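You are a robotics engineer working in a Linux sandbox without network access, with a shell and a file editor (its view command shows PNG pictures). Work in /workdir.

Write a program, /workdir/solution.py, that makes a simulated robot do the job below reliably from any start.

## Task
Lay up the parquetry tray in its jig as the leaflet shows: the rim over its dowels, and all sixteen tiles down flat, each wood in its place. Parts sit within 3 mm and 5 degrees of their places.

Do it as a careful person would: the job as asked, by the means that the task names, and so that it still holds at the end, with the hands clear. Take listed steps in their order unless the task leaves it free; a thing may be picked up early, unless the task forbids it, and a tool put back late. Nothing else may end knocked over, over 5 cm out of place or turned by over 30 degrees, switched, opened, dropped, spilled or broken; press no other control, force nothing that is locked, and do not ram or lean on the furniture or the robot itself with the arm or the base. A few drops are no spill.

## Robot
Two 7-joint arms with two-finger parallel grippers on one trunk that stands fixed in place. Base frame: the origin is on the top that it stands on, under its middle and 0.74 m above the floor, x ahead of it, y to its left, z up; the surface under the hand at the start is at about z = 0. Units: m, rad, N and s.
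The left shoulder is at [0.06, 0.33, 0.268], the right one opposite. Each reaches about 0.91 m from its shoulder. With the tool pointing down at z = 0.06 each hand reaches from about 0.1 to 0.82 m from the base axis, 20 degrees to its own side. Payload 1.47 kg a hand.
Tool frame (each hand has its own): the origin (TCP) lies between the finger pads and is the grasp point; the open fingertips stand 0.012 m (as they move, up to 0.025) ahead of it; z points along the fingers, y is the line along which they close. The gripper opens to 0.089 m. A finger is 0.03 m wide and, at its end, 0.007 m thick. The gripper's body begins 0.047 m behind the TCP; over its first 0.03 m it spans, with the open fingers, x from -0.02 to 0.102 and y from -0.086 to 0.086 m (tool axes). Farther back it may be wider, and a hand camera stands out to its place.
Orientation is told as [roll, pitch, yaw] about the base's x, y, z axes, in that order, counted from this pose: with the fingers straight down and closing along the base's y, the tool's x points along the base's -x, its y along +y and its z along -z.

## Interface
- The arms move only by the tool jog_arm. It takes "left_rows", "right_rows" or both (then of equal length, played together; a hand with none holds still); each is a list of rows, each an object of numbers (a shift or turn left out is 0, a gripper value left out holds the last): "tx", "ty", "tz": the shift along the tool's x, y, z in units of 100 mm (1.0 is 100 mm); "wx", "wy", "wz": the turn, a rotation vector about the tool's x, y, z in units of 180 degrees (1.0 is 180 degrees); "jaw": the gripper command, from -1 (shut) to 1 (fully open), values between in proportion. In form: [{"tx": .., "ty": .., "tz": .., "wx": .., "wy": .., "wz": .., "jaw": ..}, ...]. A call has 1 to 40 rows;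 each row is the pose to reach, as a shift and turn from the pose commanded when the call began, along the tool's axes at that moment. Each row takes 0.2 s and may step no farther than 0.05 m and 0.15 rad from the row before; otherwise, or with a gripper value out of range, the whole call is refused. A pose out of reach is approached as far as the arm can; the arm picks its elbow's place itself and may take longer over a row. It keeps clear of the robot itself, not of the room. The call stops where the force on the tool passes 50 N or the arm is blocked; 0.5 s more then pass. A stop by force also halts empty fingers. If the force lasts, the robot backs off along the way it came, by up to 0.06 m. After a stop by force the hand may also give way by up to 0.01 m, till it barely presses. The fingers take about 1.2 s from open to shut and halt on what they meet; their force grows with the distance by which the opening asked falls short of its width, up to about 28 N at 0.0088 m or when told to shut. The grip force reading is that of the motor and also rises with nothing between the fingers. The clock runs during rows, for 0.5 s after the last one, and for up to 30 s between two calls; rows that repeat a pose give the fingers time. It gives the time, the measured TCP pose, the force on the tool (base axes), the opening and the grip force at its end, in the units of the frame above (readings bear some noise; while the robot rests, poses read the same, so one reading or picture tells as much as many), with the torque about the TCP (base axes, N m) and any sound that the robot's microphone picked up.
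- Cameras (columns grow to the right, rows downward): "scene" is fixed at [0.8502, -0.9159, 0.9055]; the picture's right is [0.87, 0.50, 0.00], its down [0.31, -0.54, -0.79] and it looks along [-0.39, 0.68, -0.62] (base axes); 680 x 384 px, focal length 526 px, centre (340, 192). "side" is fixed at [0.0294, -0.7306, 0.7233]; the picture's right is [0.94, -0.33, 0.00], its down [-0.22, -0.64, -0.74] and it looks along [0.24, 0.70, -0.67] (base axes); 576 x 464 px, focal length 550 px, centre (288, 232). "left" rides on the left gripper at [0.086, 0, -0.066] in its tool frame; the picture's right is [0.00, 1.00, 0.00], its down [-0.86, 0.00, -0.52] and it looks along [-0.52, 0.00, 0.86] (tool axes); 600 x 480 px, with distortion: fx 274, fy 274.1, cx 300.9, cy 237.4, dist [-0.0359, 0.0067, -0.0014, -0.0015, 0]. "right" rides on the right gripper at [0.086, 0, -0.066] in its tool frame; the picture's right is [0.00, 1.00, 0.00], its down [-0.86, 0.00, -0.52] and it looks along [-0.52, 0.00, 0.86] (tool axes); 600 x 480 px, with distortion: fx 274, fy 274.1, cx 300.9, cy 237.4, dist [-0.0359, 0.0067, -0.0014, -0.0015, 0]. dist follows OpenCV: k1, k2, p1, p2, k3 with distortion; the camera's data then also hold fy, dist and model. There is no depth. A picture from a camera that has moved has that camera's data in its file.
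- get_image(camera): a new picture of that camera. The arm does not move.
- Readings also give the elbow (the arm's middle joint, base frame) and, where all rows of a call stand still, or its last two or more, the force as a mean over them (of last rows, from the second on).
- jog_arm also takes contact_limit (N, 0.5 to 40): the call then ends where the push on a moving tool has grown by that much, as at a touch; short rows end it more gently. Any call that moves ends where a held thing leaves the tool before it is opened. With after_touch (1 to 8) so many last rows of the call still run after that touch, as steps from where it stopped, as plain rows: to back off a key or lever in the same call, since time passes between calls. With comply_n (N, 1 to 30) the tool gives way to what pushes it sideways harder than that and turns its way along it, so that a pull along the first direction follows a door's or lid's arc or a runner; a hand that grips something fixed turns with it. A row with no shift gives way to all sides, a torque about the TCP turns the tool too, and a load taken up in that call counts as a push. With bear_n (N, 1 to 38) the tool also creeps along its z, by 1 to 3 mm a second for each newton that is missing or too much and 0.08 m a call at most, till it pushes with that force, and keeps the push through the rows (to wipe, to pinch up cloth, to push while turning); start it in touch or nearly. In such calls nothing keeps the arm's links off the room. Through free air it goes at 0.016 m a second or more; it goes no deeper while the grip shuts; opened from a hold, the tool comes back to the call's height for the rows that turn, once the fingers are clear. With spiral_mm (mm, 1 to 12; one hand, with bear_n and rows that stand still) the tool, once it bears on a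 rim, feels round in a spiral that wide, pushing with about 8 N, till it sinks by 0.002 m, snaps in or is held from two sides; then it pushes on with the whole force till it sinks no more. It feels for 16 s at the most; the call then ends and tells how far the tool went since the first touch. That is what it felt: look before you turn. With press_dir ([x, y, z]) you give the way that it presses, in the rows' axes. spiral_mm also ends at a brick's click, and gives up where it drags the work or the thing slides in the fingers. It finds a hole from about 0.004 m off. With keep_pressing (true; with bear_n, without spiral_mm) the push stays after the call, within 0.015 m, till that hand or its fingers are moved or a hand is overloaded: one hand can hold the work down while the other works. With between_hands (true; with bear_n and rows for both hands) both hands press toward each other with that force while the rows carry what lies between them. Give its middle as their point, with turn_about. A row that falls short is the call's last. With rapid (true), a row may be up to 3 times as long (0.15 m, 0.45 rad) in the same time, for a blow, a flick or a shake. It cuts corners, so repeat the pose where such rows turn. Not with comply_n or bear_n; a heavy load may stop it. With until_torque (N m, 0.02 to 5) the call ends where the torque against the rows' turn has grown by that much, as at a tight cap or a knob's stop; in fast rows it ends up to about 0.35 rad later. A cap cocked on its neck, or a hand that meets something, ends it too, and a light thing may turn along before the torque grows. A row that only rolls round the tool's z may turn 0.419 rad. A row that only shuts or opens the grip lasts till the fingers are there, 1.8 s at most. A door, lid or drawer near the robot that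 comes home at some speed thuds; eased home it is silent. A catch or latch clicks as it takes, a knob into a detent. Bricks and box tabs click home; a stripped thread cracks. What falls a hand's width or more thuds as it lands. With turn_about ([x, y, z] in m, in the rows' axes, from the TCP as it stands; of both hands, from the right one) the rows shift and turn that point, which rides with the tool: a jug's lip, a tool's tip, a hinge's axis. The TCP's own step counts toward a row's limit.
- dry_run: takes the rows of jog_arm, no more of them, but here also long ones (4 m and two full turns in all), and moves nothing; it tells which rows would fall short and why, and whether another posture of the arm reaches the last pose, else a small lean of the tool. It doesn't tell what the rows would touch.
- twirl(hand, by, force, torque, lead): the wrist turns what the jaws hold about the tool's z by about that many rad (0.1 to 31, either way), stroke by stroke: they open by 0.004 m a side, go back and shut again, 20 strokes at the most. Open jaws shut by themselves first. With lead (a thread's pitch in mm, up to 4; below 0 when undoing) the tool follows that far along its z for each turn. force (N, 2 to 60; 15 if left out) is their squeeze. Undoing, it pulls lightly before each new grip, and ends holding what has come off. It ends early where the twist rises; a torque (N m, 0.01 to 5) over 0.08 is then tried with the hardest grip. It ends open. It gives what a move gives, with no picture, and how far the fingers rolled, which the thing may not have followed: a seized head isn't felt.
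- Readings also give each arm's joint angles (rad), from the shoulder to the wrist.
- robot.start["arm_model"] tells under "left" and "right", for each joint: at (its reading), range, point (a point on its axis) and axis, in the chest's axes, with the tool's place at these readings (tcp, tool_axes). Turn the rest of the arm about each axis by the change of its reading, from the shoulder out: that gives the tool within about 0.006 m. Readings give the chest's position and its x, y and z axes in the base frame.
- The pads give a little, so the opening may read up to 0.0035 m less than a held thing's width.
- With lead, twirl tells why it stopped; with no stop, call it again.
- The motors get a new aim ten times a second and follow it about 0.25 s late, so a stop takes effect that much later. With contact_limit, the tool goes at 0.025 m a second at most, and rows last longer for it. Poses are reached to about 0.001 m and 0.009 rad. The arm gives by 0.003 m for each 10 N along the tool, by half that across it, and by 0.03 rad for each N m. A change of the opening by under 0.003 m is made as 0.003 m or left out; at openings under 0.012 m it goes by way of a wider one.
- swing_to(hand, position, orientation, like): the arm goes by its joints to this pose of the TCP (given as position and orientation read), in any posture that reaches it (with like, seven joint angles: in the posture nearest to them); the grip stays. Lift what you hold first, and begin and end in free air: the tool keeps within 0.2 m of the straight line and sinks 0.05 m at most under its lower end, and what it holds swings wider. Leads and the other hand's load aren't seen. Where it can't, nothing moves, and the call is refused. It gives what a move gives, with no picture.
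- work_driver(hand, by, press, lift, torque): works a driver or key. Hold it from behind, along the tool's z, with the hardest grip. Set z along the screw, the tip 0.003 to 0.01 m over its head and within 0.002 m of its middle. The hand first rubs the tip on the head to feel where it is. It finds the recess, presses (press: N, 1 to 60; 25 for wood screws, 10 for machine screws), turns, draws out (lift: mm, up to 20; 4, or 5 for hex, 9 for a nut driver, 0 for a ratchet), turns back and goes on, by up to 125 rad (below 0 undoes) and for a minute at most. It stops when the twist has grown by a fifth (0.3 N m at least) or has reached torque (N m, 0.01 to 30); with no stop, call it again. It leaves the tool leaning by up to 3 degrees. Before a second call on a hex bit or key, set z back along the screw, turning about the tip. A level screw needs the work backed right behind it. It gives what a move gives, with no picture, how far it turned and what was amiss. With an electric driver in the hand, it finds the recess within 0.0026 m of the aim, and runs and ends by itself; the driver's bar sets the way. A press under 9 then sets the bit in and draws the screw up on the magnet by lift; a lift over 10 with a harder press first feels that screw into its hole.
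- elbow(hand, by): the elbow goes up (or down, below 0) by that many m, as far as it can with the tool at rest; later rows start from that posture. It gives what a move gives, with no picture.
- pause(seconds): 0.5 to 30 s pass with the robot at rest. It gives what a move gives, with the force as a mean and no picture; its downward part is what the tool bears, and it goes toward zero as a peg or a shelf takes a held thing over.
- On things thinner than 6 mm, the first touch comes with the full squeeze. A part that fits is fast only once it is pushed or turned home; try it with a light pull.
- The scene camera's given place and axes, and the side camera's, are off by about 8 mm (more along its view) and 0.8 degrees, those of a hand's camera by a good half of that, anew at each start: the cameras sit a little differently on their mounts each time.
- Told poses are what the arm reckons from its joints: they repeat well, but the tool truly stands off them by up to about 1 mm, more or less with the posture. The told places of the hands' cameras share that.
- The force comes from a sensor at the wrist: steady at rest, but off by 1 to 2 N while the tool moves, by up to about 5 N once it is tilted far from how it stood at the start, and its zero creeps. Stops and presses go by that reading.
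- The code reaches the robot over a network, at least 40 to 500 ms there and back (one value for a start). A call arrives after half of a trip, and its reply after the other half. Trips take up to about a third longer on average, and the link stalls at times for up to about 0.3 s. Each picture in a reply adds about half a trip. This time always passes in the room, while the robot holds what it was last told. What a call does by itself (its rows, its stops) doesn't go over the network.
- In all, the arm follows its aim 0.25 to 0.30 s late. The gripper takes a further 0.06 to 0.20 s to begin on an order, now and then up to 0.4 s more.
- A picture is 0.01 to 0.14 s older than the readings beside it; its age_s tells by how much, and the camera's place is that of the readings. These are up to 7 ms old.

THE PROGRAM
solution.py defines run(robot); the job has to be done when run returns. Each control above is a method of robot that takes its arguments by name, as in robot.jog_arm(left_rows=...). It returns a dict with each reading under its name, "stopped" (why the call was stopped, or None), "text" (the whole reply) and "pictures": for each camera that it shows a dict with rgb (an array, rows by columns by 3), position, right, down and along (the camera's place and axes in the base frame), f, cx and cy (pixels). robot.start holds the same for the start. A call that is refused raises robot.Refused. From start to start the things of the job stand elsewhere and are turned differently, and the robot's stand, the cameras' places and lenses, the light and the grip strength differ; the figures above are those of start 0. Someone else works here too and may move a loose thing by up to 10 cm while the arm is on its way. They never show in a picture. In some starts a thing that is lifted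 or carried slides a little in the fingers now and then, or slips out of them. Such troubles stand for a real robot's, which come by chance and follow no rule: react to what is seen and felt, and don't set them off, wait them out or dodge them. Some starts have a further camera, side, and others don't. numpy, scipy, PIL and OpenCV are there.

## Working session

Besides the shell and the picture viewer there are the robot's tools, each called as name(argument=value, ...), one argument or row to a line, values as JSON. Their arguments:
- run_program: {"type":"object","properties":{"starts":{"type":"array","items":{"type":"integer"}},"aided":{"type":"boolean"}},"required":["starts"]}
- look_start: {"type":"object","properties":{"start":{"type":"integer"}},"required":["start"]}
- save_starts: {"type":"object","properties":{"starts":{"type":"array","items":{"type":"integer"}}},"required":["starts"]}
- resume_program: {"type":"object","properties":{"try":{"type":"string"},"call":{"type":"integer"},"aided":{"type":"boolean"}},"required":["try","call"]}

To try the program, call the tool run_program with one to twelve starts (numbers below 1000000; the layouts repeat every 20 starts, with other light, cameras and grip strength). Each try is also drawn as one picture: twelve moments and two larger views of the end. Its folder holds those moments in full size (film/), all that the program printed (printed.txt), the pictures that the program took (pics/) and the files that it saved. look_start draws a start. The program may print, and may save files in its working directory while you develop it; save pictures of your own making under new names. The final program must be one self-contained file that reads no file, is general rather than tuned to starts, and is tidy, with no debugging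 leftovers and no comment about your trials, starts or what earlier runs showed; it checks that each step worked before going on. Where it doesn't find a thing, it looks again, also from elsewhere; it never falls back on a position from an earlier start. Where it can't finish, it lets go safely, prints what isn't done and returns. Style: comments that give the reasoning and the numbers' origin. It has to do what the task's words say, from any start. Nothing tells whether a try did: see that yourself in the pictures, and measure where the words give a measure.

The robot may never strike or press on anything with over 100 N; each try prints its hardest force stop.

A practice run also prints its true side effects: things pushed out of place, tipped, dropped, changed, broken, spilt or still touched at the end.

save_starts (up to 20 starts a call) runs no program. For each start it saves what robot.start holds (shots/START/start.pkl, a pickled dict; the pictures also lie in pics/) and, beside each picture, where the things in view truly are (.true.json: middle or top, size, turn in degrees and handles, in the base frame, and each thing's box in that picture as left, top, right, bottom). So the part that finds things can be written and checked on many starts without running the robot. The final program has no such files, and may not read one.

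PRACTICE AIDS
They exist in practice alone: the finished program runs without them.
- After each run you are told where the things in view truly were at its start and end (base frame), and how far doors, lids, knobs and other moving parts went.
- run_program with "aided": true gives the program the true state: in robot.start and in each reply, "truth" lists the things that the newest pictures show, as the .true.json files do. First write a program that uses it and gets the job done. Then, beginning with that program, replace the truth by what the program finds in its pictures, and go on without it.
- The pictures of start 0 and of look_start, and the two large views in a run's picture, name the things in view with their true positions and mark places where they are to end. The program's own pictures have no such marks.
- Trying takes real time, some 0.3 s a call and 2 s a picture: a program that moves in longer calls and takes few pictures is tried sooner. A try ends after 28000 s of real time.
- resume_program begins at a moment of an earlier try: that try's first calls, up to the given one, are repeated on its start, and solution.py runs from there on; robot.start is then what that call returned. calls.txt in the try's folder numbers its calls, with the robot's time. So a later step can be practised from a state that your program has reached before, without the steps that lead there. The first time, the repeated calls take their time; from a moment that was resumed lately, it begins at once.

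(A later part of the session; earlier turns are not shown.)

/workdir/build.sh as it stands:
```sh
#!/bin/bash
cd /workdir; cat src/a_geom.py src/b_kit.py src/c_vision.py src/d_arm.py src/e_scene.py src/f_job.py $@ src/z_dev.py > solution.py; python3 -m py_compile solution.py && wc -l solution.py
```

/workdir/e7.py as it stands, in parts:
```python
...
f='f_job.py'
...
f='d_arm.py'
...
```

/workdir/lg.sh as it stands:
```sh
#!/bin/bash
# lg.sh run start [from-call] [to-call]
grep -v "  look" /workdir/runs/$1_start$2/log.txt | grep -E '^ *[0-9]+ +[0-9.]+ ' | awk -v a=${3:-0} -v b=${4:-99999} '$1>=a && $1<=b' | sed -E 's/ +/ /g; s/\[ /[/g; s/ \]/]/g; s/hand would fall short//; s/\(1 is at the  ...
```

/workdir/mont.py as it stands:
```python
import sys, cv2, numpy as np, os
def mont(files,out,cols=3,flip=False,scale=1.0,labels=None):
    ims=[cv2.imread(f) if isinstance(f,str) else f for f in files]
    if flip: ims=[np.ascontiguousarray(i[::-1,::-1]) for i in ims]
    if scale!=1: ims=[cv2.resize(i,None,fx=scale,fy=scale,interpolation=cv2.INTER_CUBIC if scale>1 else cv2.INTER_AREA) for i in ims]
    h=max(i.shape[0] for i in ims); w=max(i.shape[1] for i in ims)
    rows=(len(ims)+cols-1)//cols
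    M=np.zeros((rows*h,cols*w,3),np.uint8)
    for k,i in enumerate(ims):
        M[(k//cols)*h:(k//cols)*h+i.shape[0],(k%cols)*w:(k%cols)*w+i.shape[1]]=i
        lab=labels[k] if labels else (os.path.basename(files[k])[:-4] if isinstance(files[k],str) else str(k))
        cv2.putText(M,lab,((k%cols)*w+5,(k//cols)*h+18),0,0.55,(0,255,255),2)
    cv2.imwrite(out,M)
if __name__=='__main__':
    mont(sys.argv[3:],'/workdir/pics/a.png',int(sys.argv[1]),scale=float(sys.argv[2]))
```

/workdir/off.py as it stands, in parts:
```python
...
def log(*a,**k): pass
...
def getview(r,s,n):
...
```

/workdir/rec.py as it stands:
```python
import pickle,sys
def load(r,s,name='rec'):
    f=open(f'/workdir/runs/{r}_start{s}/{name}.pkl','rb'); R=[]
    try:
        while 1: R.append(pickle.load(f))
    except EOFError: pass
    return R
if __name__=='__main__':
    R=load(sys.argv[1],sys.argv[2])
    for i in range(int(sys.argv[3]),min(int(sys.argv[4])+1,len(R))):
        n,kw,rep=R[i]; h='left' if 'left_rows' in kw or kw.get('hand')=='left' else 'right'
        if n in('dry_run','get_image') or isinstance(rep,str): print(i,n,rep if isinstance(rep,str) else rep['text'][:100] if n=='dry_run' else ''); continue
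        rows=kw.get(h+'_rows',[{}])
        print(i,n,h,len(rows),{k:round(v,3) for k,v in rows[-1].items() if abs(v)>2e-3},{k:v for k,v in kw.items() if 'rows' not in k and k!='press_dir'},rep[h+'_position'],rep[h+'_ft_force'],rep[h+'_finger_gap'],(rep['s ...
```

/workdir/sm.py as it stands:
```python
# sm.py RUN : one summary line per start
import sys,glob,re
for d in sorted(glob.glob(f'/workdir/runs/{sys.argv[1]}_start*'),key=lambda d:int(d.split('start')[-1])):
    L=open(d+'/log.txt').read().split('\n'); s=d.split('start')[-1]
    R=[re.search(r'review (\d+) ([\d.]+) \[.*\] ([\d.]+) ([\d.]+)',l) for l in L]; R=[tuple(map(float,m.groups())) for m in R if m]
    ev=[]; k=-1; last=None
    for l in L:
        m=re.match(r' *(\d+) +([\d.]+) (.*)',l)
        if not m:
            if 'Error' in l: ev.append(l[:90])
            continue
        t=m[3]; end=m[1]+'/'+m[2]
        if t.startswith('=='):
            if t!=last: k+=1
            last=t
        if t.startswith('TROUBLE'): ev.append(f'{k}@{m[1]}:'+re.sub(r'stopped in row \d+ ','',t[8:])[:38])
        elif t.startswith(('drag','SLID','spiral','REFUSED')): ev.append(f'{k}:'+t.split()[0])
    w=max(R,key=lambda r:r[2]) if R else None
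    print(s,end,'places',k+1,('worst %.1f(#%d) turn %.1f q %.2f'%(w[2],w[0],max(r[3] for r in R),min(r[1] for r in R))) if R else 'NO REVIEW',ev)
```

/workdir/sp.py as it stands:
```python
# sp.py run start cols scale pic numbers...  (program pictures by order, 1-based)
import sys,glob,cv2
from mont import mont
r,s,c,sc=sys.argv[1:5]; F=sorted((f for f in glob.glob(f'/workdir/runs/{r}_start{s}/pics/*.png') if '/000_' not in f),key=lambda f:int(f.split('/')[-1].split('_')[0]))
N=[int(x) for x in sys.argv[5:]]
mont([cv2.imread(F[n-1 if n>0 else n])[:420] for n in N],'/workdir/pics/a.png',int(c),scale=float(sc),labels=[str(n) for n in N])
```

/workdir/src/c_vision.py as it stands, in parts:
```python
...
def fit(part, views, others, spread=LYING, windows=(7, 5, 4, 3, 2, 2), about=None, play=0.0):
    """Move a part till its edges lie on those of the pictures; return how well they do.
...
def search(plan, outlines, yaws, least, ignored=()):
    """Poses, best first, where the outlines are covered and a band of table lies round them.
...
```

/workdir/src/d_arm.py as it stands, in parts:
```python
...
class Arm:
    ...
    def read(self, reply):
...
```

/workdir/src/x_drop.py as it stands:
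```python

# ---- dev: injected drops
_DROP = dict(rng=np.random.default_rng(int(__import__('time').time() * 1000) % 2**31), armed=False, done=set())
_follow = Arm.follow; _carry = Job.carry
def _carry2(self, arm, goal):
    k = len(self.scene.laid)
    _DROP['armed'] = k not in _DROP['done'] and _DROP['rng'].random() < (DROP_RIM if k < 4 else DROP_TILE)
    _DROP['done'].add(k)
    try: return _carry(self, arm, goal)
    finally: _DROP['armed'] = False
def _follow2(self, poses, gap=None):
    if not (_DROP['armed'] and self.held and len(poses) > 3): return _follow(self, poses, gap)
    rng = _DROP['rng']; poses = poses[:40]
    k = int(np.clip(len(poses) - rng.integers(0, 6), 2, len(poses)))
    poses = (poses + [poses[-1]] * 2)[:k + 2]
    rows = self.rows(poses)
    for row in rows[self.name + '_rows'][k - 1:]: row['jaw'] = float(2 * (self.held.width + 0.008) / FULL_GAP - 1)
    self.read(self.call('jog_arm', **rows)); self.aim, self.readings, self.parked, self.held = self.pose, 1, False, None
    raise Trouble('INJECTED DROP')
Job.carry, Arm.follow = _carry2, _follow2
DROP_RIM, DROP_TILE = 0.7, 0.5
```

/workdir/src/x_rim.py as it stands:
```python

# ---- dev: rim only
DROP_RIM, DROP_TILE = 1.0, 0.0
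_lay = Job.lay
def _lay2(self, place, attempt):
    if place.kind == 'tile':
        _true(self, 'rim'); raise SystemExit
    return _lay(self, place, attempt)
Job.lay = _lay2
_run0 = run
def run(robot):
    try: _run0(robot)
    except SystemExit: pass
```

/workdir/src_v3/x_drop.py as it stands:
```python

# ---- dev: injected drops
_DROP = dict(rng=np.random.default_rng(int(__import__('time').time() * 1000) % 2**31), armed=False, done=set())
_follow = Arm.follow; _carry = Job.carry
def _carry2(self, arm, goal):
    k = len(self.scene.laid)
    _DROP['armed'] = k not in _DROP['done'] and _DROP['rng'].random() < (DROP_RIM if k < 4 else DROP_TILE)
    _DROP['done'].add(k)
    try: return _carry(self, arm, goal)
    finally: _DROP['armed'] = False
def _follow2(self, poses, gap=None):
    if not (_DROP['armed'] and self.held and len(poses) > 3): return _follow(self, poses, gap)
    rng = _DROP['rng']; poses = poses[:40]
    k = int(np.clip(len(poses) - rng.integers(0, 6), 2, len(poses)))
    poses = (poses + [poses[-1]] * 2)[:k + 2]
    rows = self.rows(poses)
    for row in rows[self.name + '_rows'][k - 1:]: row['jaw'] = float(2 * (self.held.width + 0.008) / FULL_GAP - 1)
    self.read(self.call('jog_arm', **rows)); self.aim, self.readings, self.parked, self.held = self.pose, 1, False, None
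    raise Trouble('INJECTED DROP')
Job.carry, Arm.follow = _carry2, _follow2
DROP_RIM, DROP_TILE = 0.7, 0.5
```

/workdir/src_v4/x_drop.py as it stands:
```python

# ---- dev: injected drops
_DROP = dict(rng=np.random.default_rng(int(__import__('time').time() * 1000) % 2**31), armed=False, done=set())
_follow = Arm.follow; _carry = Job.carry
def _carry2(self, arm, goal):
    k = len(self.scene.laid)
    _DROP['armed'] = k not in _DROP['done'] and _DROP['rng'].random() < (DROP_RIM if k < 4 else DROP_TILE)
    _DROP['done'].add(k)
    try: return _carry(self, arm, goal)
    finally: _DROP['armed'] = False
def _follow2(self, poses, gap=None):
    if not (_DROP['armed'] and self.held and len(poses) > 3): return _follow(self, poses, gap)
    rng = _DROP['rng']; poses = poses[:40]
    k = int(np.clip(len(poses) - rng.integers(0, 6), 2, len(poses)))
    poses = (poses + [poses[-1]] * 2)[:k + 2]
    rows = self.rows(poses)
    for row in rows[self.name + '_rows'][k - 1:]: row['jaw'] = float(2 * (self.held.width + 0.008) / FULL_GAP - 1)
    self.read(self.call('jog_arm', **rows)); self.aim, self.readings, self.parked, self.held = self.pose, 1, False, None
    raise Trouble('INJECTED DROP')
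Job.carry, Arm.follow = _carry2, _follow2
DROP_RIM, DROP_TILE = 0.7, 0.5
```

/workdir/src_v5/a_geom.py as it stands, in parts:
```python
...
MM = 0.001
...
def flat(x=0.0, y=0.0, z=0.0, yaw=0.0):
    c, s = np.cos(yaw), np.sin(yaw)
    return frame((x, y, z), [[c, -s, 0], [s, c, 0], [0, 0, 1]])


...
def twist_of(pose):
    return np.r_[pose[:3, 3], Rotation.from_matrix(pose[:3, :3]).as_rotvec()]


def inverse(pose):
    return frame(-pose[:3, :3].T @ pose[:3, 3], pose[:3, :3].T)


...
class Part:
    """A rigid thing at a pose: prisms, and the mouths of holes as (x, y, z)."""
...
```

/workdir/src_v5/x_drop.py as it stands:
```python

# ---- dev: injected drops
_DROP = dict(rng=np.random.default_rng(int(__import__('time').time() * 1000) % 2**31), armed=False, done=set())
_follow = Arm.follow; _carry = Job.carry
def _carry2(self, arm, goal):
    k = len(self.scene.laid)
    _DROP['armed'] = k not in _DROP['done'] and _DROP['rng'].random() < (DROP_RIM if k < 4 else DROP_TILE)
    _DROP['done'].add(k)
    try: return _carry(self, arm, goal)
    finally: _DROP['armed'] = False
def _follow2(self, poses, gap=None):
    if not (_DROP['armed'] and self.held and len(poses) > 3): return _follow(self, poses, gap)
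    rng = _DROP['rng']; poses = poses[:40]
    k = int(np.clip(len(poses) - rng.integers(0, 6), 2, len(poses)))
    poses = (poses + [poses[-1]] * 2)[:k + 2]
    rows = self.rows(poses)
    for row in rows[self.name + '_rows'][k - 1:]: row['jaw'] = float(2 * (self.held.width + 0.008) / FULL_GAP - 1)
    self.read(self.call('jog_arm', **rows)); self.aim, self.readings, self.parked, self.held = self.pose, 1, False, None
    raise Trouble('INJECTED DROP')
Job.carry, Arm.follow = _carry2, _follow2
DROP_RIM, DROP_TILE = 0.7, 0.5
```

View /workdir/pics/a.png

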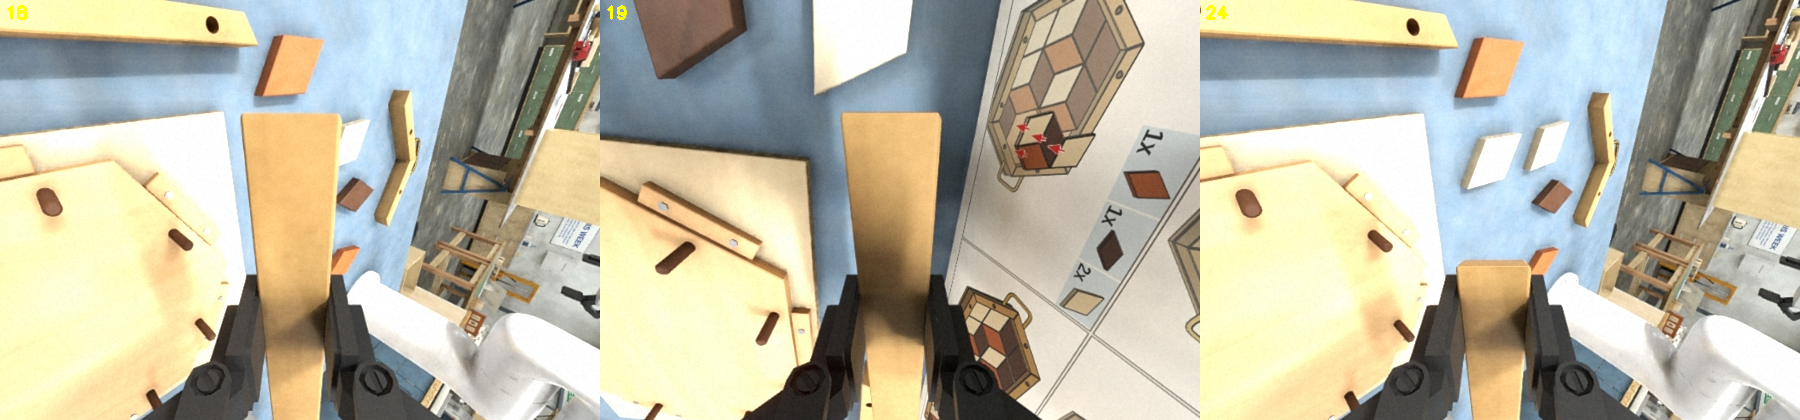

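```bash
cd /workdir && cat > t36.py <<'EOF'
from off import *
import re,multiprocessing as mp
def one(a):
    r,s,n,q0,sl=a
    sc,v=getview(r,s,n); kind,grip=sc.sn['held']; tool=sc.sn['pose']; gripped=tool@inverse(grip); part=Part(kind,gripped,'oak')
    res=[]
    for along in MM*np.array([0,12,-12,24,-24,36,-36,48,-48])[:9 if kind!='tile' else 5]:
        part.pose=tool@flat(along)@inverse(grip)
        q=fit(part,[v],(),(3*MM,.3*MM,3*MM,.01,.1,5e-3),(11,8,6,4,3,2,2),tool)
        res.append((round(q,2),*(twist_of(inverse(tool)@part.pose@grip)[[0,2,4]]/MM).round(0)))
    b=max(res,key=lambda x:x[0])
    return r,s,n,kind,q0,sl,[float(x) for x in res[0]],[float(x) for x in b]
J=[]
for r in sys.argv[1:]:
  for d in sorted(glob.glob(f'runs/{r}_start*')):
    s=d.split('start')[-1]; L=open(d+'/log.txt').read().split('\n')
    for i,l in enumerate(L):
        m=re.search(r'PIC (\d+)',l)
        if m: P=int(m[1])
        m=re.search(r'in hand ([\d.]+)',l)
        if m:
            m2=re.search(r'SLID ([\d.]+)',L[i+1]); q=float((m2 or m)[1])
            if q<.8: J.append((r,s,P,q,bool(m2)))
print(len(J))
with mp.Pool(2) as pool:
    for x in pool.imap(one,J): print(*x)
EOF
python3 t36.py 020 021 022 023
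```

```text
24
020 109 49 tile 0.65 True [0.57, 3.0, 1.0, -93.0] [0.57, 3.0, 1.0, -93.0]
020 109 55 tile 0.76 False [0.76, 1.0, -1.0, 36.0] [0.76, 1.0, -1.0, 36.0]
020 109 84 tile 0.67 True [0.63, -1.0, -1.0, 56.0] [0.63, -1.0, -1.0, 56.0]
020 109 134 tile 0.7 True [0.7, -0.0, 1.0, 8.0] [0.7, -0.0, 1.0, 8.0]
020 109 139 tile 0.73 False [0.9, 0.0, 0.0, -6.0] [0.9, 0.0, 0.0, -6.0]
020 66 21 rail 0.4 True [0.55, -1.0, 0.0, -35.0] [0.6, 34.0, -1.0, -25.0]
020 66 22 rail 0.4 True [0.4, -1.0, -0.0, -21.0] [0.6, 35.0, 0.0, -12.0]
020 70 99 tile 0.77 False [0.88, -1.0, 2.0, -25.0] [0.88, -1.0, 2.0, -25.0]
021 204 77 tile 0.78 False [0.83, -0.0, 1.0, -33.0] [0.83, -0.0, 1.0, -33.0]
021 204 80 tile 0.62 True [0.62, -0.0, -6.0, 146.0] [0.67, -26.0, 2.0, 232.0]
021 207 65 tile 0.78 False [0.78, -1.0, 1.0, -27.0] [0.78, -1.0, 1.0, -27.0]
021 207 77 tile 0.33 True [0.3, -4.0, 4.0, 158.0] [0.89, 3.0, 7.0, 71.0]
022 202 79 tile 0.76 False [0.83, 0.0, 0.0, -11.0] [0.83, 0.0, 0.0, -11.0]
022 300 45 tile 0.77 False [0.85, 1.0, 0.0, -9.0] [0.85, 1.0, 0.0, -9.0]
022 301 46 tile 0.79 False [0.74, -0.0, 2.0, -5.0] [0.74, -0.0, 2.0, -5.0]
022 302 46 tile 0.27 True [0.33, 0.0, -1.0, -68.0] [0.7, -28.0, -3.0, -32.0]
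022 305 76 tile 0.69 True [0.69, -4.0, 2.0, 5.0] [0.74, -5.0, 2.0, 47.0]
022 313 55 tile 0.65 True [0.65, -0.0, -0.0, 12.0] [0.65, -0.0, -0.0, 12.0]
022 315 45 tile 0.76 True [0.71, 4.0, -2.0, -75.0] [0.71, 4.0, -2.0, -75.0]
022 315 63 tile 0.39 True [0.24, -3.0, -2.0, -9.0] [0.89, 3.0, 3.0, -17.0]
022 316 23 end 0.33 True [0.33, 3.0, 2.0, -20.0] [0.47, 12.0, 1.0, 36.0]
022 316 24 end 0.35 True [0.38, -1.0, 4.0, -166.0] [0.38, -1.0, 4.0, -166.0]
023 40 18 rail 0.37 True [0.47, 4.0, 1.0, -18.0] [1.0, 47.0, 0.0, -3.0]
023 40 19 rail 0.48 True [0.48, 1.0, 2.0, 9.0] [0.67, -24.0, 2.0, 25.0]
```

```bash
cd /workdir && ./build.sh src/x_drop.py src/x_rim.py
```

```text
2121 solution.py
```

run_program(
  starts=[40,44,45,50,51,52,53,55,57,59],
  aided=true,
)

```text
start 40: the program ran to its end; ended at 536 s after 279 calls; force stops 0; side effects: none; picture: runs/024_start40/film.png
truly, at the start (base frame, m): rim rail middle [0.475, 0.18, 0.013], turned -82.0 degrees; rim end middle [0.337, -0.381, 0.013], turned -88.0 degrees; rim rail middle [0.486, -0.01, 0.013], turned -90.0 degrees; rim end middle [0.384, 0.588, 0.013], turned 61.0 degrees; maple tile middle [0.465, 0.342, 0.007], turned -121.0 degrees; maple tile middle [0.386, -0.142, 0.007], turned -61.0 degrees; maple tile middle [0.386, 0.434, 0.007], turned -120.0 degrees; maple tile middle [0.125, -0.135, 0.007], turned -45.0 degrees; maple tile middle [0.307, 0.342, 0.007], turned -120.0 degrees; maple tile middle [0.386, -0.234, 0.007], turned -57.0 degrees; walnut tile middle [0.149, 0.252, 0.007], turned -104.0 degrees; walnut tile middle [0.465, 0.434, 0.007], turned -119.0 degrees; walnut tile middle [0.202, 0.429, 0.007], turned -139.0 degrees; walnut tile middle [0.31, -0.262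, 0.007], turned -93.0 degrees; walnut tile middle [0.557, -0.205, 0.007], turned -62.0 degrees; walnut tile middle [0.386, 0.342, 0.007], turned -119.0 degrees
truly, at the end (base frame, m): rim rail middle [0.406, 0.1, 0.032], turned 90.0 degrees; rim end middle [0.311, -0.021, 0.032], turned -90.0 degrees; rim rail middle [0.214, 0.1, 0.032], turned -90.0 degrees; rim end middle [0.31, 0.22, 0.032], turned 90.0 degrees; maple tile middle [0.465, 0.342, 0.007], turned -121.0 degrees; maple tile middle [0.386, -0.142, 0.007], turned -61.0 degrees; maple tile middle [0.386, 0.434, 0.007], turned -121.0 degrees; maple tile middle [0.125, -0.135, 0.007], turned -45.0 degrees; maple tile middle [0.307, 0.342, 0.007], turned -120.0 degrees; maple tile middle [0.386, -0.234, 0.007], turned -57.0 degrees; walnut tile middle [0.149, 0.252, 0.007], turned -104.0 degrees; walnut tile middle [0.466, 0.434, 0.007], turned -120.0 degrees; walnut tile middle [0.202, 0.429, 0.007], turned -139.0 degrees; walnut tile middle [0.313, -0.251, 0.007], turned -90.0 degrees; walnut tile middle [0.557, -0.205, 0.007], turned -62.0 degrees; walnut tile middle [0.386, 0.342, 0.007], turned -119.0 degrees

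start 44: the program ran to its end; ended at 525 s after 237 calls; force stops 0; side effects: none; picture: runs/024_start44/film.png
truly, at the start (base frame, m): rim rail middle [0.487, 0.107, 0.013], turned -111.0 degrees; rim end middle [0.221, -0.483, 0.013], turned -72.0 degrees; rim rail middle [0.477, -0.094, 0.013], turned -82.0 degrees; rim end middle [0.231, 0.463, 0.013], turned 89.0 degrees; maple tile middle [0.465, 0.242, 0.007], turned -121.0 degrees; maple tile middle [0.381, -0.229, 0.007], turned -78.0 degrees; maple tile middle [0.386, 0.334, 0.007], turned -120.0 degrees; maple tile middle [0.185, -0.233, 0.007], turned -68.0 degrees; maple tile middle [0.307, 0.242, 0.007], turned -120.0 degrees; maple tile middle [0.386, -0.334, 0.007], turned -57.0 degrees; walnut tile middle [0.127, 0.207, 0.007], turned -111.0 degrees; walnut tile middle [0.474, 0.366, 0.007], turned -153.0 degrees; walnut tile middle [0.166, 0.339, 0.007], turned -134.0 degrees; walnut tile middle [0.307, -0.339, 0.007], turned -65.0 degrees; walnut tile middle [0.551, -0.283, 0.007], turned -71.0 degrees; walnut tile middle [0.386, 0.242, 0.007], turned -119.0 degrees
truly, at the end (base frame, m): rim rail middle [0.406, 0.0, 0.032], turned 90.0 degrees; rim end middle [0.31, 0.12, 0.032], turned 90.0 degrees; rim rail middle [0.214, -0.001, 0.032], turned -90.0 degrees; rim end middle [0.31, -0.121, 0.032], turned -90.0 degrees; maple tile middle [0.465, 0.242, 0.007], turned -121.0 degrees; maple tile middle [0.381, -0.229, 0.007], turned -78.0 degrees; maple tile middle [0.386, 0.334, 0.007], turned -120.0 degrees; maple tile middle [0.185, -0.233, 0.007], turned -68.0 degrees; maple tile middle [0.307, 0.242, 0.007], turned -120.0 degrees; maple tile middle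 [0.386, -0.334, 0.007], turned -57.0 degrees; walnut tile middle [0.127, 0.207, 0.007], turned -111.0 degrees; walnut tile middle [0.474, 0.366, 0.007], turned -153.0 degrees; walnut tile middle [0.166, 0.339, 0.007], turned -134.0 degrees; walnut tile middle [0.307, -0.339, 0.007], turned -65.0 degrees; walnut tile middle [0.551, -0.283, 0.007], turned -71.0 degrees; walnut tile middle [0.386, 0.242, 0.007], turned -119.0 degrees

start 45: the program ran to its end; ended at 2211 s after 814 calls; force stops 0; side effects: none; picture: runs/024_start45/film.png
truly, at the start (base frame, m): rim rail middle [0.484, -0.001, 0.013], turned -96.0 degrees; rim end middle [0.321, -0.573, 0.013], turned -107.0 degrees; rim rail middle [0.479, -0.198, 0.013], turned -76.0 degrees; rim end middle [0.338, 0.358, 0.013], turned 93.0 degrees; maple tile middle [0.465, 0.142, 0.007], turned -121.0 degrees; maple tile middle [0.386, -0.342, 0.007], turned -61.0 degrees; maple tile middle [0.386, 0.234, 0.007], turned -120.0 degrees; maple tile middle [0.179, -0.336, 0.007], turned -47.0 degrees; maple tile middle [0.312, 0.117, 0.007], turned -106.0 degrees; maple tile middle [0.386, -0.434, 0.007], turned -57.0 degrees; walnut tile middle [0.137, 0.083, 0.007], turned -126.0 degrees; walnut tile middle [0.465, 0.234, 0.007], turned -119.0 degrees; walnut tile middle [0.16, 0.246, 0.007], turned -116.0 degrees; walnut tile middle [0.307, -0.434, 0.007], turned -62.0 degrees; walnut tile middle [0.576, -0.383, 0.007], turned -44.0 degrees; walnut tile middle [0.386, 0.142, 0.007], turned -119.0 degrees
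truly, at the end (base frame, m): rim rail middle [0.405, -0.101, 0.032], turned 90.0 degrees; rim end middle [0.396, -0.084, 0.056], turned 42.0 degrees; rim rail middle [0.214, -0.1, 0.032], turned 90.0 degrees; rim end middle [0.309, 0.02, 0.032], turned 90.0 degrees; maple tile middle [0.465, 0.142, 0.007], turned -121.0 degrees; maple tile middle [0.386, -0.342, 0.007], turned -61.0 degrees; maple tile middle [0.386, 0.234, 0.007], turned -120.0 degrees; maple tile middle [0.179, -0.336, 0.007], turned -47.0 degrees; maple tile middle [0.312, 0.117, 0.007], turned -106.0 degrees; maple tile middle [0.386, -0.434, 0.007], turned -57.0 degrees; walnut tile middle [0.137, 0.083, 0.007], turned -126.0 degrees; walnut tile middle [0.465, 0.234, 0.007], turned -119.0 degrees; walnut tile middle [0.16, 0.246, 0.007], turned -116.0 degrees; walnut tile middle [0.307, -0.434, 0.007], turned -62.0 degrees; walnut tile middle [0.576, -0.383, 0.007], turned -44.0 degrees; walnut tile middle [0.386, 0.142, 0.007], turned -119.0 degrees
Stopped: no part for it is to be seen
Not laid: oak end at (0, -146) mm in the jig
Not laid: maple tile at (-65, 62) mm in the jig
Not laid: maple tile at (-22, 88) mm in the jig
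Not laid: walnut tile at (22, 88) mm in the jig
Not laid: walnut tile at (65, 62) mm in the jig
Not laid: maple tile at (-65, 12) mm in the jig
Not laid: cherry tile at (0, 50) mm in the jig
Not laid: walnut tile at (-22, 12) mm in the jig
Not laid: maple tile at (22, 12) mm in the jig
Not laid: walnut tile at (65, 12) mm in the jig
Not laid: cherry tile at (43, -25) mm in the jig
Not laid: cherry tile at (-43, -25) mm in the jig
Not laid: walnut tile at (-65, -62) mm in the jig
Not laid: maple tile at (65, -62) mm in the jig
Not laid: cherry tile at (0, -100) mm in the jig
Not laid: maple tile at (-22, -62) mm in the jig
Not laid: walnut tile at (22, -62) mm in the jig

start 50: the program ran to its end; ended at 464 s after 228 calls; force stops 0; side effects: none; picture: runs/024_start50/film.png
truly, at the start (base frame, m): rim rail middle [0.468, 0.078, 0.013], turned -105.0 degrees; rim end middle [0.424, -0.472, 0.013], turned -86.0 degrees; rim rail middle [0.481, -0.108, 0.013], turned -94.0 degrees; rim end middle [0.312, 0.493, 0.013], turned 103.0 degrees; maple tile middle [0.465, 0.242, 0.007], turned -121.0 degrees; maple tile middle [0.386, -0.242, 0.007], turned -61.0 degrees; maple tile middle [0.398, 0.361, 0.007], turned -95.0 degrees; maple tile middle [0.12, -0.122, 0.007], turned -42.0 degrees; maple tile middle [0.307, 0.242, 0.007], turned -120.0 degrees; maple tile middle [0.386, -0.334, 0.007], turned -57.0 degrees; walnut tile middle [0.156, 0.15, 0.007], turned -98.0 degrees; walnut tile middle [0.483, 0.361, 0.007], turned -128.0 degrees; walnut tile middle [0.2, 0.275, 0.007], turned -80.0 degrees; walnut tile middle [0.307, -0.334, 0.007], turned -62.0 degrees; walnut tile middle [0.512, -0.338, 0.007], turned -53.0 degrees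; walnut tile middle [0.386, 0.242, 0.007], turned -119.0 degrees
truly, at the end (base frame, m): rim rail middle [0.406, 0.0, 0.032], turned 90.0 degrees; rim end middle [0.31, -0.12, 0.032], turned -90.0 degrees; rim rail middle [0.214, 0.0, 0.032], turned -90.0 degrees; rim end middle [0.309, 0.121, 0.032], turned 90.0 degrees; maple tile middle [0.465, 0.242, 0.007], turned -121.0 degrees; maple tile middle [0.386, -0.242, 0.007], turned -61.0 degrees; maple tile middle [0.398, 0.361, 0.007], turned -95.0 degrees; maple tile middle [0.12, -0.122, 0.007], turned -42.0 degrees; maple tile middle [0.307, 0.243, 0.007], turned -122.0 degrees; maple tile middle [0.386, -0.334, 0.007], turned -57.0 degrees; walnut tile middle [0.156, 0.15, 0.007], turned -98.0 degrees; walnut tile middle [0.483, 0.361, 0.007], turned -128.0 degrees; walnut tile middle [0.2, 0.275, 0.007], turned -80.0 degrees; walnut tile middle [0.307, -0.334, 0.007], turned -62.0 degrees; walnut tile middle [0.512, -0.338, 0.007], turned -53.0 degrees; walnut tile middle [0.386, 0.242, 0.007], turned -120.0 degrees

start 51: the program ran to its end; ended at 566 s after 236 calls; force stops 0; side effects: none; picture: runs/024_start51/film.png
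truly, at the start (base frame, m): rim rail middle [0.467, -0.009, 0.013], turned -97.0 degrees; rim end middle [0.282, -0.559, 0.013], turned -86.0 degrees; rim rail middle [0.482, -0.198, 0.013], turned -78.0 degrees; rim end middle [0.449, 0.381, 0.013], turned 107.0 degrees; maple tile middle [0.465, 0.142, 0.007], turned -121.0 degrees; maple tile middle [0.389, -0.325, 0.007], turned -69.0 degrees; maple tile middle [0.386, 0.234, 0.007], turned -120.0 degrees; maple tile middle [0.185, -0.327, 0.007], turned -71.0 degrees; maple tile middle [0.307, 0.142, 0.007], turned -120.0 degrees; maple tile middle [0.386, -0.434, 0.007], turned -57.0 degrees; walnut tile middle [0.129, 0.136, 0.007], turned -124.0 degrees; walnut tile middle [0.525, 0.235, 0.007], turned -117.0 degrees; walnut tile middle [0.225, 0.218, 0.007], turned -104.0 degrees; walnut tile middle [0.307, -0.434, 0.007], turned -62.0 degrees; walnut tile middle [0.527, -0.437, 0.007], turned -83.0 degrees; walnut tile middle [0.382, 0.138, 0.007], turned -104.0 degrees
truly, at the end (base frame, m): rim rail middle [0.406, -0.1, 0.032], turned 90.0 degrees; rim end middle [0.31, -0.221, 0.032], turned -90.0 degrees; rim rail middle [0.214, -0.1, 0.032], turned -90.0 degrees; rim end middle [0.31, 0.021, 0.032], turned 90.0 degrees; maple tile middle [0.465, 0.142, 0.007], turned -121.0 degrees; maple tile middle [0.389, -0.325, 0.007], turned -69.0 degrees; maple tile middle [0.386, 0.234, 0.007], turned -120.0 degrees; maple tile middle [0.185, -0.327, 0.007], turned -71.0 degrees; maple tile middle [0.307, 0.142, 0.007], turned -120.0 degrees; maple tile middle [0.386, -0.434, 0.007], turned -57.0 degrees; walnut tile middle [0.129, 0.136, 0.007], turned -124.0 degrees; walnut tile middle [0.525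, 0.235, 0.007], turned -117.0 degrees; walnut tile middle [0.225, 0.218, 0.007], turned -104.0 degrees; walnut tile middle [0.307, -0.434, 0.007], turned -62.0 degrees; walnut tile middle [0.527, -0.437, 0.007], turned -83.0 degrees; walnut tile middle [0.382, 0.138, 0.007], turned -104.0 degrees

start 52: the program ran to its end; ended at 835 s after 372 calls; force stops 0; side effects: none; picture: runs/024_start52/film.png
truly, at the start (base frame, m): rim rail middle [0.484, 0.204, 0.013], turned -94.0 degrees; rim end middle [0.299, -0.406, 0.013], turned -65.0 degrees; rim rail middle [0.505, -0.009, 0.013], turned -92.0 degrees; rim end middle [0.248, 0.577, 0.013], turned 70.0 degrees; maple tile middle [0.465, 0.342, 0.007], turned -121.0 degrees; maple tile middle [0.386, -0.142, 0.007], turned -61.0 degrees; maple tile middle [0.386, 0.434, 0.007], turned -120.0 degrees; maple tile middle [0.17, -0.126, 0.007], turned -71.0 degrees; maple tile middle [0.307, 0.342, 0.007], turned -120.0 degrees; maple tile middle [0.386, -0.234, 0.007], turned -57.0 degrees; walnut tile middle [0.224, 0.313, 0.007], turned -100.0 degrees; walnut tile middle [0.554, 0.408, 0.007], turned -98.0 degrees; walnut tile middle [0.195, 0.422, 0.007], turned -125.0 degrees; walnut tile middle [0.307, -0.234, 0.007], turned -62.0 degrees; walnut tile middle [0.5, -0.251, 0.007], turned -39.0 degrees; walnut tile middle [0.386, 0.342, 0.007], turned -119.0 degrees
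truly, at the end (base frame, m): rim rail middle [0.406, 0.101, 0.032], turned 90.0 degrees; rim end middle [0.31, 0.221, 0.032], turned 90.0 degrees; rim rail middle [0.214, 0.1, 0.032], turned -90.0 degrees; rim end middle [0.31, -0.02, 0.032], turned -90.0 degrees; maple tile middle [0.465, 0.342, 0.007], turned -121.0 degrees; maple tile middle [0.386, -0.142, 0.007], turned -61.0 degrees; maple tile middle [0.387, 0.432, 0.007], turned -122.0 degrees; maple tile middle [0.17, -0.126, 0.007], turned -71.0 degrees; maple tile middle [0.313, 0.332, 0.007], turned -127.0 degrees; maple tile middle [0.386, -0.234, 0.007], turned -57.0 degrees; walnut tile middle [0.222, 0.314, 0.007], turned -98.0 degrees; walnut tile middle [0.554, 0.408, 0.007], turned -98.0 degrees; walnut tile middle [0.195, 0.423, 0.007], turned -125.0 degrees; walnut tile middle [0.307, -0.234, 0.007], turned -62.0 degrees; walnut tile middle [0.5, -0.251, 0.007], turned -39.0 degrees; walnut tile middle [0.386, 0.342, 0.007], turned -119.0 degrees

start 53: the program ran to its end; ended at 608 s after 281 calls; force stops 0; side effects: none; picture: runs/024_start53/film.png
truly, at the start (base frame, m): rim rail middle [0.492, 0.1, 0.013], turned -84.0 degrees; rim end middle [0.249, -0.488, 0.013], turned -74.0 degrees; rim rail middle [0.479, -0.089, 0.013], turned -82.0 degrees; rim end middle [0.279, 0.485, 0.013], turned 96.0 degrees; maple tile middle [0.465, 0.242, 0.007], turned -121.0 degrees; maple tile middle [0.38, -0.231, 0.007], turned -77.0 degrees; maple tile middle [0.386, 0.334, 0.007], turned -120.0 degrees; maple tile middle [0.18, -0.229, 0.007], turned -69.0 degrees; maple tile middle [0.307, 0.242, 0.007], turned -120.0 degrees; maple tile middle [0.386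, -0.334, 0.007], turned -57.0 degrees; walnut tile middle [0.157, 0.232, 0.007], turned -140.0 degrees; walnut tile middle [0.486, 0.344, 0.007], turned -93.0 degrees; walnut tile middle [0.22, 0.336, 0.007], turned -131.0 degrees; walnut tile middle [0.307, -0.334, 0.007], turned -62.0 degrees; walnut tile middle [0.47, -0.375, 0.007], turned -56.0 degrees; walnut tile middle [0.386, 0.242, 0.007], turned -119.0 degrees
truly, at the end (base frame, m): rim rail middle [0.406, 0.0, 0.032], turned 90.0 degrees; rim end middle [0.31, -0.12, 0.032], turned -90.0 degrees; rim rail middle [0.214, 0.0, 0.032], turned -90.0 degrees; rim end middle [0.31, 0.121, 0.032], turned 90.0 degrees; maple tile middle [0.465, 0.242, 0.007], turned -121.0 degrees; maple tile middle [0.38, -0.231, 0.007], turned -76.0 degrees; maple tile middle [0.386, 0.334, 0.007], turned -120.0 degrees; maple tile middle [0.18, -0.229, 0.007], turned -69.0 degrees; maple tile middle [0.305, 0.247, 0.007], turned -118.0 degrees; maple tile middle [0.389, -0.342, 0.007], turned -54.0 degrees; walnut tile middle [0.157, 0.232, 0.007], turned -140.0 degrees; walnut tile middle [0.486, 0.344, 0.007], turned -93.0 degrees; walnut tile middle [0.22, 0.336, 0.007], turned -131.0 degrees; walnut tile middle [0.307, -0.334, 0.007], turned -62.0 degrees; walnut tile middle [0.47, -0.375, 0.007], turned -56.0 degrees; walnut tile middle [0.396, 0.262, 0.007], turned -118.0 degrees

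start 55: the program ran to its end; ended at 521 s after 265 calls; force stops 0; side effects: none; picture: runs/024_start55/film.png
truly, at the start (base frame, m): rim rail middle [0.496, 0.079, 0.013], turned -94.0 degrees; rim end middle [0.392, -0.491, 0.013], turned -90.0 degrees; rim rail middle [0.475, -0.109, 0.013], turned -90.0 degrees; rim end middle [0.456, 0.485, 0.013], turned 67.0 degrees; maple tile middle [0.471, 0.227, 0.007], turned -137.0 degrees; maple tile middle [0.392, -0.214, 0.007], turned -74.0 degrees; maple tile middle [0.39, 0.333, 0.007], turned -104.0 degrees; maple tile middle [0.126, -0.209, 0.007], turned -87.0 degrees; maple tile middle [0.304, 0.218, 0.007], turned -113.0 degrees; maple tile middle [0.386, -0.334, 0.007], turned -57.0 degrees; walnut tile middle [0.142, 0.211, 0.007], turned -120.0 degrees; walnut tile middle [0.599, 0.301, 0.007], turned -101.0 degrees; walnut tile middle [0.183, 0.338, 0.007], turned -149.0 degrees; walnut tile middle [0.307, -0.334, 0.007], turned -62.0 degrees; walnut tile middle [0.511, -0.344, 0.007], turned -35.0 degrees; walnut tile middle [0.386, 0.242, 0.007], turned -119.0 degrees
truly, at the end (base frame, m): rim rail middle [0.406, -0.001, 0.032], turned 90.0 degrees; rim end middle [0.31, 0.12, 0.032], turned 90.0 degrees; rim rail middle [0.214, -0.001, 0.032], turned -90.0 degrees; rim end middle [0.31, -0.121, 0.032], turned -90.0 degrees; maple tile middle [0.471, 0.227, 0.007], turned -137.0 degrees; maple tile middle [0.392, -0.214, 0.007], turned -74.0 degrees; maple tile middle [0.39, 0.333, 0.007], turned -104.0 degrees; maple tile middle [0.126, -0.209, 0.007], turned -87.0 degrees; maple tile middle [0.304, 0.218, 0.007], turned -113.0 degrees; maple tile middle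 [0.386, -0.334, 0.007], turned -57.0 degrees; walnut tile middle [0.142, 0.211, 0.007], turned -120.0 degrees; walnut tile middle [0.599, 0.301, 0.007], turned -101.0 degrees; walnut tile middle [0.183, 0.338, 0.007], turned -149.0 degrees; walnut tile middle [0.307, -0.334, 0.007], turned -62.0 degrees; walnut tile middle [0.511, -0.344, 0.007], turned -35.0 degrees; walnut tile middle [0.386, 0.242, 0.007], turned -119.0 degrees

start 57: the program ran to its end; ended at 2155 s after 796 calls; force stops 0; side effects: none; picture: runs/024_start57/film.png
truly, at the start (base frame, m): rim rail middle [0.467, 0.088, 0.013], turned -96.0 degrees; rim end middle [0.354, -0.457, 0.013], turned -88.0 degrees; rim rail middle [0.494, -0.109, 0.013], turned -89.0 degrees; rim end middle [0.306, 0.495, 0.013], turned 88.0 degrees; maple tile middle [0.465, 0.242, 0.007], turned -121.0 degrees; maple tile middle [0.386, -0.242, 0.007], turned -61.0 degrees; maple tile middle [0.386, 0.334, 0.007], turned -120.0 degrees; maple tile middle [0.166, -0.211, 0.007], turned -88.0 degrees; maple tile middle [0.307, 0.242, 0.007], turned -120.0 degrees; maple tile middle [0.386, -0.334, 0.007], turned -57.0 degrees; walnut tile middle [0.187, 0.222, 0.007], turned -157.0 degrees; walnut tile middle [0.493, 0.366, 0.007], turned -145.0 degrees; walnut tile middle [0.203, 0.328, 0.007], turned -132.0 degrees; walnut tile middle [0.307, -0.334, 0.007], turned -62.0 degrees; walnut tile middle [0.492, -0.342, 0.007], turned -85.0 degrees; walnut tile middle [0.386, 0.242, 0.007], turned -119.0 degrees
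truly, at the end (base frame, m): rim rail middle [0.406, 0.0, 0.032], turned 90.0 degrees; rim end middle [0.31, 0.12, 0.032], turned 90.0 degrees; rim rail middle [0.214, 0.0, 0.032], turned -90.0 degrees; rim end middle [0.404, 0.028, 0.054], turned -10.0 degrees; maple tile middle [0.465, 0.242, 0.007], turned -121.0 degrees; maple tile middle [0.386, -0.242, 0.007], turned -61.0 degrees; maple tile middle [0.386, 0.334, 0.007], turned -120.0 degrees; maple tile middle [0.166, -0.211, 0.007], turned -88.0 degrees; maple tile middle [0.307, 0.242, 0.007], turned -120.0 degrees; maple tile middle [0.386, -0.334, 0.007], turned -57.0 degrees; walnut tile middle [0.187, 0.222, 0.007], turned -157.0 degrees; walnut tile middle [0.493, 0.366, 0.007], turned -145.0 degrees; walnut tile middle [0.203, 0.328, 0.007], turned -132.0 degrees; walnut tile middle [0.307, -0.334, 0.007], turned -62.0 degrees; walnut tile middle [0.492, -0.342, 0.007], turned -85.0 degrees; walnut tile middle [0.386, 0.242, 0.007], turned -119.0 degrees
Stopped: no part for it is to be seen
Not laid: oak end at (0, -146) mm in the jig
Not laid: maple tile at (-65, 62) mm in the jig
Not laid: maple tile at (-22, 88) mm in the jig
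Not laid: walnut tile at (22, 88) mm in the jig
Not laid: walnut tile at (65, 62) mm in the jig
Not laid: maple tile at (-65, 12) mm in the jig
Not laid: cherry tile at (0, 50) mm in the jig
Not laid: walnut tile at (-22, 12) mm in the jig
Not laid: maple tile at (22, 12) mm in the jig
Not laid: walnut tile at (65, 12) mm in the jig
Not laid: cherry tile at (43, -25) mm in the jig
Not laid: cherry tile at (-43, -25) mm in the jig
Not laid: walnut tile at (-65, -62) mm in the jig
Not laid: maple tile at (65, -62) mm in the jig
Not laid: cherry tile at (0, -100) mm in the jig
Not laid: maple tile at (-22, -62) mm in the jig
Not laid: walnut tile at (22, -62) mm in the jig

start 59: the program ran to its end; ended at 619 s after 261 calls; force stops 0; side effects: none; picture: runs/024_start59/film.png
truly, at the start (base frame, m): rim rail middle [0.503, 0.099, 0.013], turned -85.0 degrees; rim end middle [0.442, -0.473, 0.013], turned -87.0 degrees; rim rail middle [0.488, -0.101, 0.013], turned -88.0 degrees; rim end middle [0.381, 0.482, 0.013], turned 90.0 degrees; maple tile middle [0.465, 0.242, 0.007], turned -121.0 degrees; maple tile middle [0.386, -0.242, 0.007], turned -61.0 degrees; maple tile middle [0.386, 0.334, 0.007], turned -120.0 degrees; maple tile middle [0.189, -0.232, 0.007], turned -48.0 degrees; maple tile middle [0.307, 0.242, 0.007], turned -120.0 degrees; maple tile middle [0.386, -0.334, 0.007], turned -57.0 degrees; walnut tile middle [0.183, 0.228, 0.007], turned -112.0 degrees; walnut tile middle [0.461, 0.352, 0.007], turned -106.0 degrees; walnut tile middle [0.171, 0.353, 0.007], turned -144.0 degrees; walnut tile middle [0.307, -0.334, 0.007], turned -62.0 degrees; walnut tile middle [0.554, -0.295, 0.007], turned -75.0 degrees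; walnut tile middle [0.385, 0.218, 0.007], turned -112.0 degrees
truly, at the end (base frame, m): rim rail middle [0.406, 0.0, 0.032], turned 90.0 degrees; rim end middle [0.309, -0.12, 0.032], turned -91.0 degrees; rim rail middle [0.214, 0.001, 0.032], turned -90.0 degrees; rim end middle [0.311, 0.121, 0.032], turned 89.0 degrees; maple tile middle [0.465, 0.242, 0.007], turned -121.0 degrees; maple tile middle [0.386, -0.242, 0.007], turned -61.0 degrees; maple tile middle [0.386, 0.334, 0.007], turned -120.0 degrees; maple tile middle [0.189, -0.232, 0.007], turned -48.0 degrees; maple tile middle [0.307, 0.242, 0.007], turned -120.0 degrees; maple tile middle [0.386, -0.334, 0.007], turned -57.0 degrees; walnut tile middle [0.183, 0.228, 0.007], turned -112.0 degrees; walnut tile middle [0.461, 0.352, 0.007], turned -106.0 degrees; walnut tile middle [0.171, 0.353, 0.007], turned -144.0 degrees; walnut tile middle [0.307, -0.334, 0.007], turned -62.0 degrees; walnut tile middle [0.554, -0.295, 0.007], turned -75.0 degrees; walnut tile middle [0.383, 0.222, 0.007], turned -115.0 degrees
```

```bash
cd /workdir && python3 sm.py 024 | sed -E "s/'[0-9]+:(SLID|spiral)',? ?//g; s/INJECTED DROP/D/g; s/NO REVIEW//" | cut -c1-520; python3 sp.py 024 45 3 1 -3 -2 -1 >/dev/null; for s in 45 57; do ./lg.sh 024 $s | grep -A4 'INJECTED' | grep PIC | tail -3 | tr '\n' ';'; echo; done
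```

```text
40 279/536.3 places 4  ['0@51:D', '0@97:the hand met something on its way down', '1@130:D', '1@164:it slipped out of the fingers', '2@198:D', '3@247:D', ]
44 237/524.6 places 4  ['0@53:D', '1@114:D', '2@157:D', '3@201:D', ]
45 812/2196.8 places 4  ['0@47:D', '0:drag', '1@129:D', '1:drag', '2@170:D', '3@258:no part for it is to be seen', '3@301:it no longer lies where it was seen', '3@366:no part for it is to be seen', '3@429:no part for it is to be seen', '3@492:no part for it is to be seen', '3@557:no part for it is to be seen', '3@622:no part for it is to be seen', '3@687:no part for it is to be seen', '3@750:no part for it is to be seen', '3@812:no part for it is to be seen']
50 228/463.5 places 4  ['0@48:D', '1@91:D', '2@137:D', '3@191:D']
51 236/564.6 places 4  ['0@49:D', '1@92:D', '2@137:D', '2@168:the hand met something on its way down', '3@199:D']
52 372/834.8 places 4  ['0@54:D', '0:drag', '0@108:the left arm fell short', '1@157:D', '2@223:D', '3@299:no part for it is to be seen', '3@335:D', ]
53 281/607.8 places 4  ['0@55:D', '0:drag', '1@137:D', '2@196:D', '3@246:D', ]
55 265/521.3 places 4  ['0@50:D', '1@111:the fingers did not close on it', '1@129:the hand met something on its way down', '1@151:D', '2@194:D', '3@230:D']
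57 793/2137.5 places 4  ['0@54:D', '1@114:D', '2@157:D', '3@206:D', '3@278:no part for it is to be seen', '3@346:no part for it is to be seen', '3@412:no part for it is to be seen', '3@465:the fingers did not close on it', '3@529:no part for it is to be seen', '3@591:no part for it is to be seen', '3@660:no part for it is to be seen', '3@729:no part for it is to be seen', '3@793:no part for it is to be seen']
59 261/618.2 places 4  ['0@53:D', '1@115:D', '2@177:D', '3@226:D', ]
 181 423.4 PIC 38; 184 428.2 PIC 39; 187 433.2 PIC 40;
 213 463.7 PIC 42; 216 468.8 PIC 43; 219 473.9 PIC 44;
```

```bash
cd /workdir && python3 - <<'EOF'
import glob,cv2
from mont import mont
def F(r,s): return sorted((f for f in glob.glob(f'/workdir/runs/{r}_start{s}/pics/*.png') if '/000_' not in f),key=lambda f:int(f.split('/')[-1].split('_')[0]))
ims=[];lab=[]
for s,N in ((45,(38,39,40)),(57,(42,43,44))):
    for n in N: ims.append(cv2.imread(F('024',s)[n-1])[:420]); lab.append(f'{s}/{n}')
mont(ims,'pics/a.png',3,scale=1,labels=lab)
EOF
X='stray|PIC' ./lg.sh 024 45 165 300 | cut -c1-120;  X='stray|PIC' ./lg.sh 024 52 220 335 | grep -E 'hunt|TROU' | cut -c1-120
```

```text
 166 389.1 hover right end [313.48 -598.35] True [0.22 -0.18 0. -0. 0. -0.23] 31.90 0.00
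 169 394.6 gripped 18.00 [0.3 -0.4 0.]
 170 401.4 TROUBLE INJECTED DROP
 187 433.2 hunt oak end [374.77 -9.98] None
 197 459.4 hunt oak end [310.16 -99.83] None
 210 497.3 hunt oak end [310.24 180.17] None
 221 528.2 hunt oak end [310.09 -379.83] None
 232 558.8 hunt oak end [310.3 420.17] None
 242 584.8 hunt oak end [310.03 -619.83] None
 242 584.8 == oak end at (0, 146) mm in the jig
 246 602.9 hover left end [336.47 383.66] True [-0.05 -0.2 0. 0. 0. 1.9] 31.70 0.00
 249 608.2 gripped 18.00 [-0.3 -0.1 -0.5]
 252 612.4 in hand 0.98 False [-0.28 -0.13 -12.69]
 254 615.9 down True [0.19 0.25 8.4] [-1.1 0.1 -1.7]
 255 626.5 STOPPED stopped in row 3 (left hand): it sank and bears again, or is held from two sides; the commanded pose 
 255 626.5 spiral [-1.01 -0.85 -0.7] [0.4 0.1 -0.3]
 258 629.1 rim seen 0.96 [-0.25 0.83 -5.71]
 258 629.1 == oak end at (0, -146) mm in the jig
 258 629.1 TROUBLE no part for it is to be seen
 267 651.8 hunt oak end [309.9 -100.19] None
 275 674.4 hunt oak end [309.9 -100.19] None
 288 710.0 hunt oak end [310.14 179.81] None
 299 740.7 hunt oak end [309.66 -380.19] (array([309.97, -248.72, 18.48]), -90, 1)
 299 740.7 == oak end at (0, -146) mm in the jig
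 299 740.7 detour [410. -520. 0.] 0.00
 223 472.0 TROUBLE INJECTED DROP
 235 496.9 hunt oak end [324.73 289.47] None
 242 519.8 hunt oak end [310.29 100.2] None
 250 542.0 hunt oak end [308.93 380.19] None
 261 573.7 hunt oak end [311.65 -179.8] None
 272 604.9 hunt oak end [307.76 620.19] None
 283 630.5 hunt oak end [312.82 -419.8] None
 299 666.2 TROUBLE no part for it is to be seen
 312 697.4 hunt oak end [309.8 100.38] None
 319 718.4 hunt oak end [309.8 100.38] None
 327 739.6 hunt oak end [309.57 380.38] (array([333.47, 426.94, 3.8]), 70, 7)
 335 764.4 TROUBLE INJECTED DROP
```

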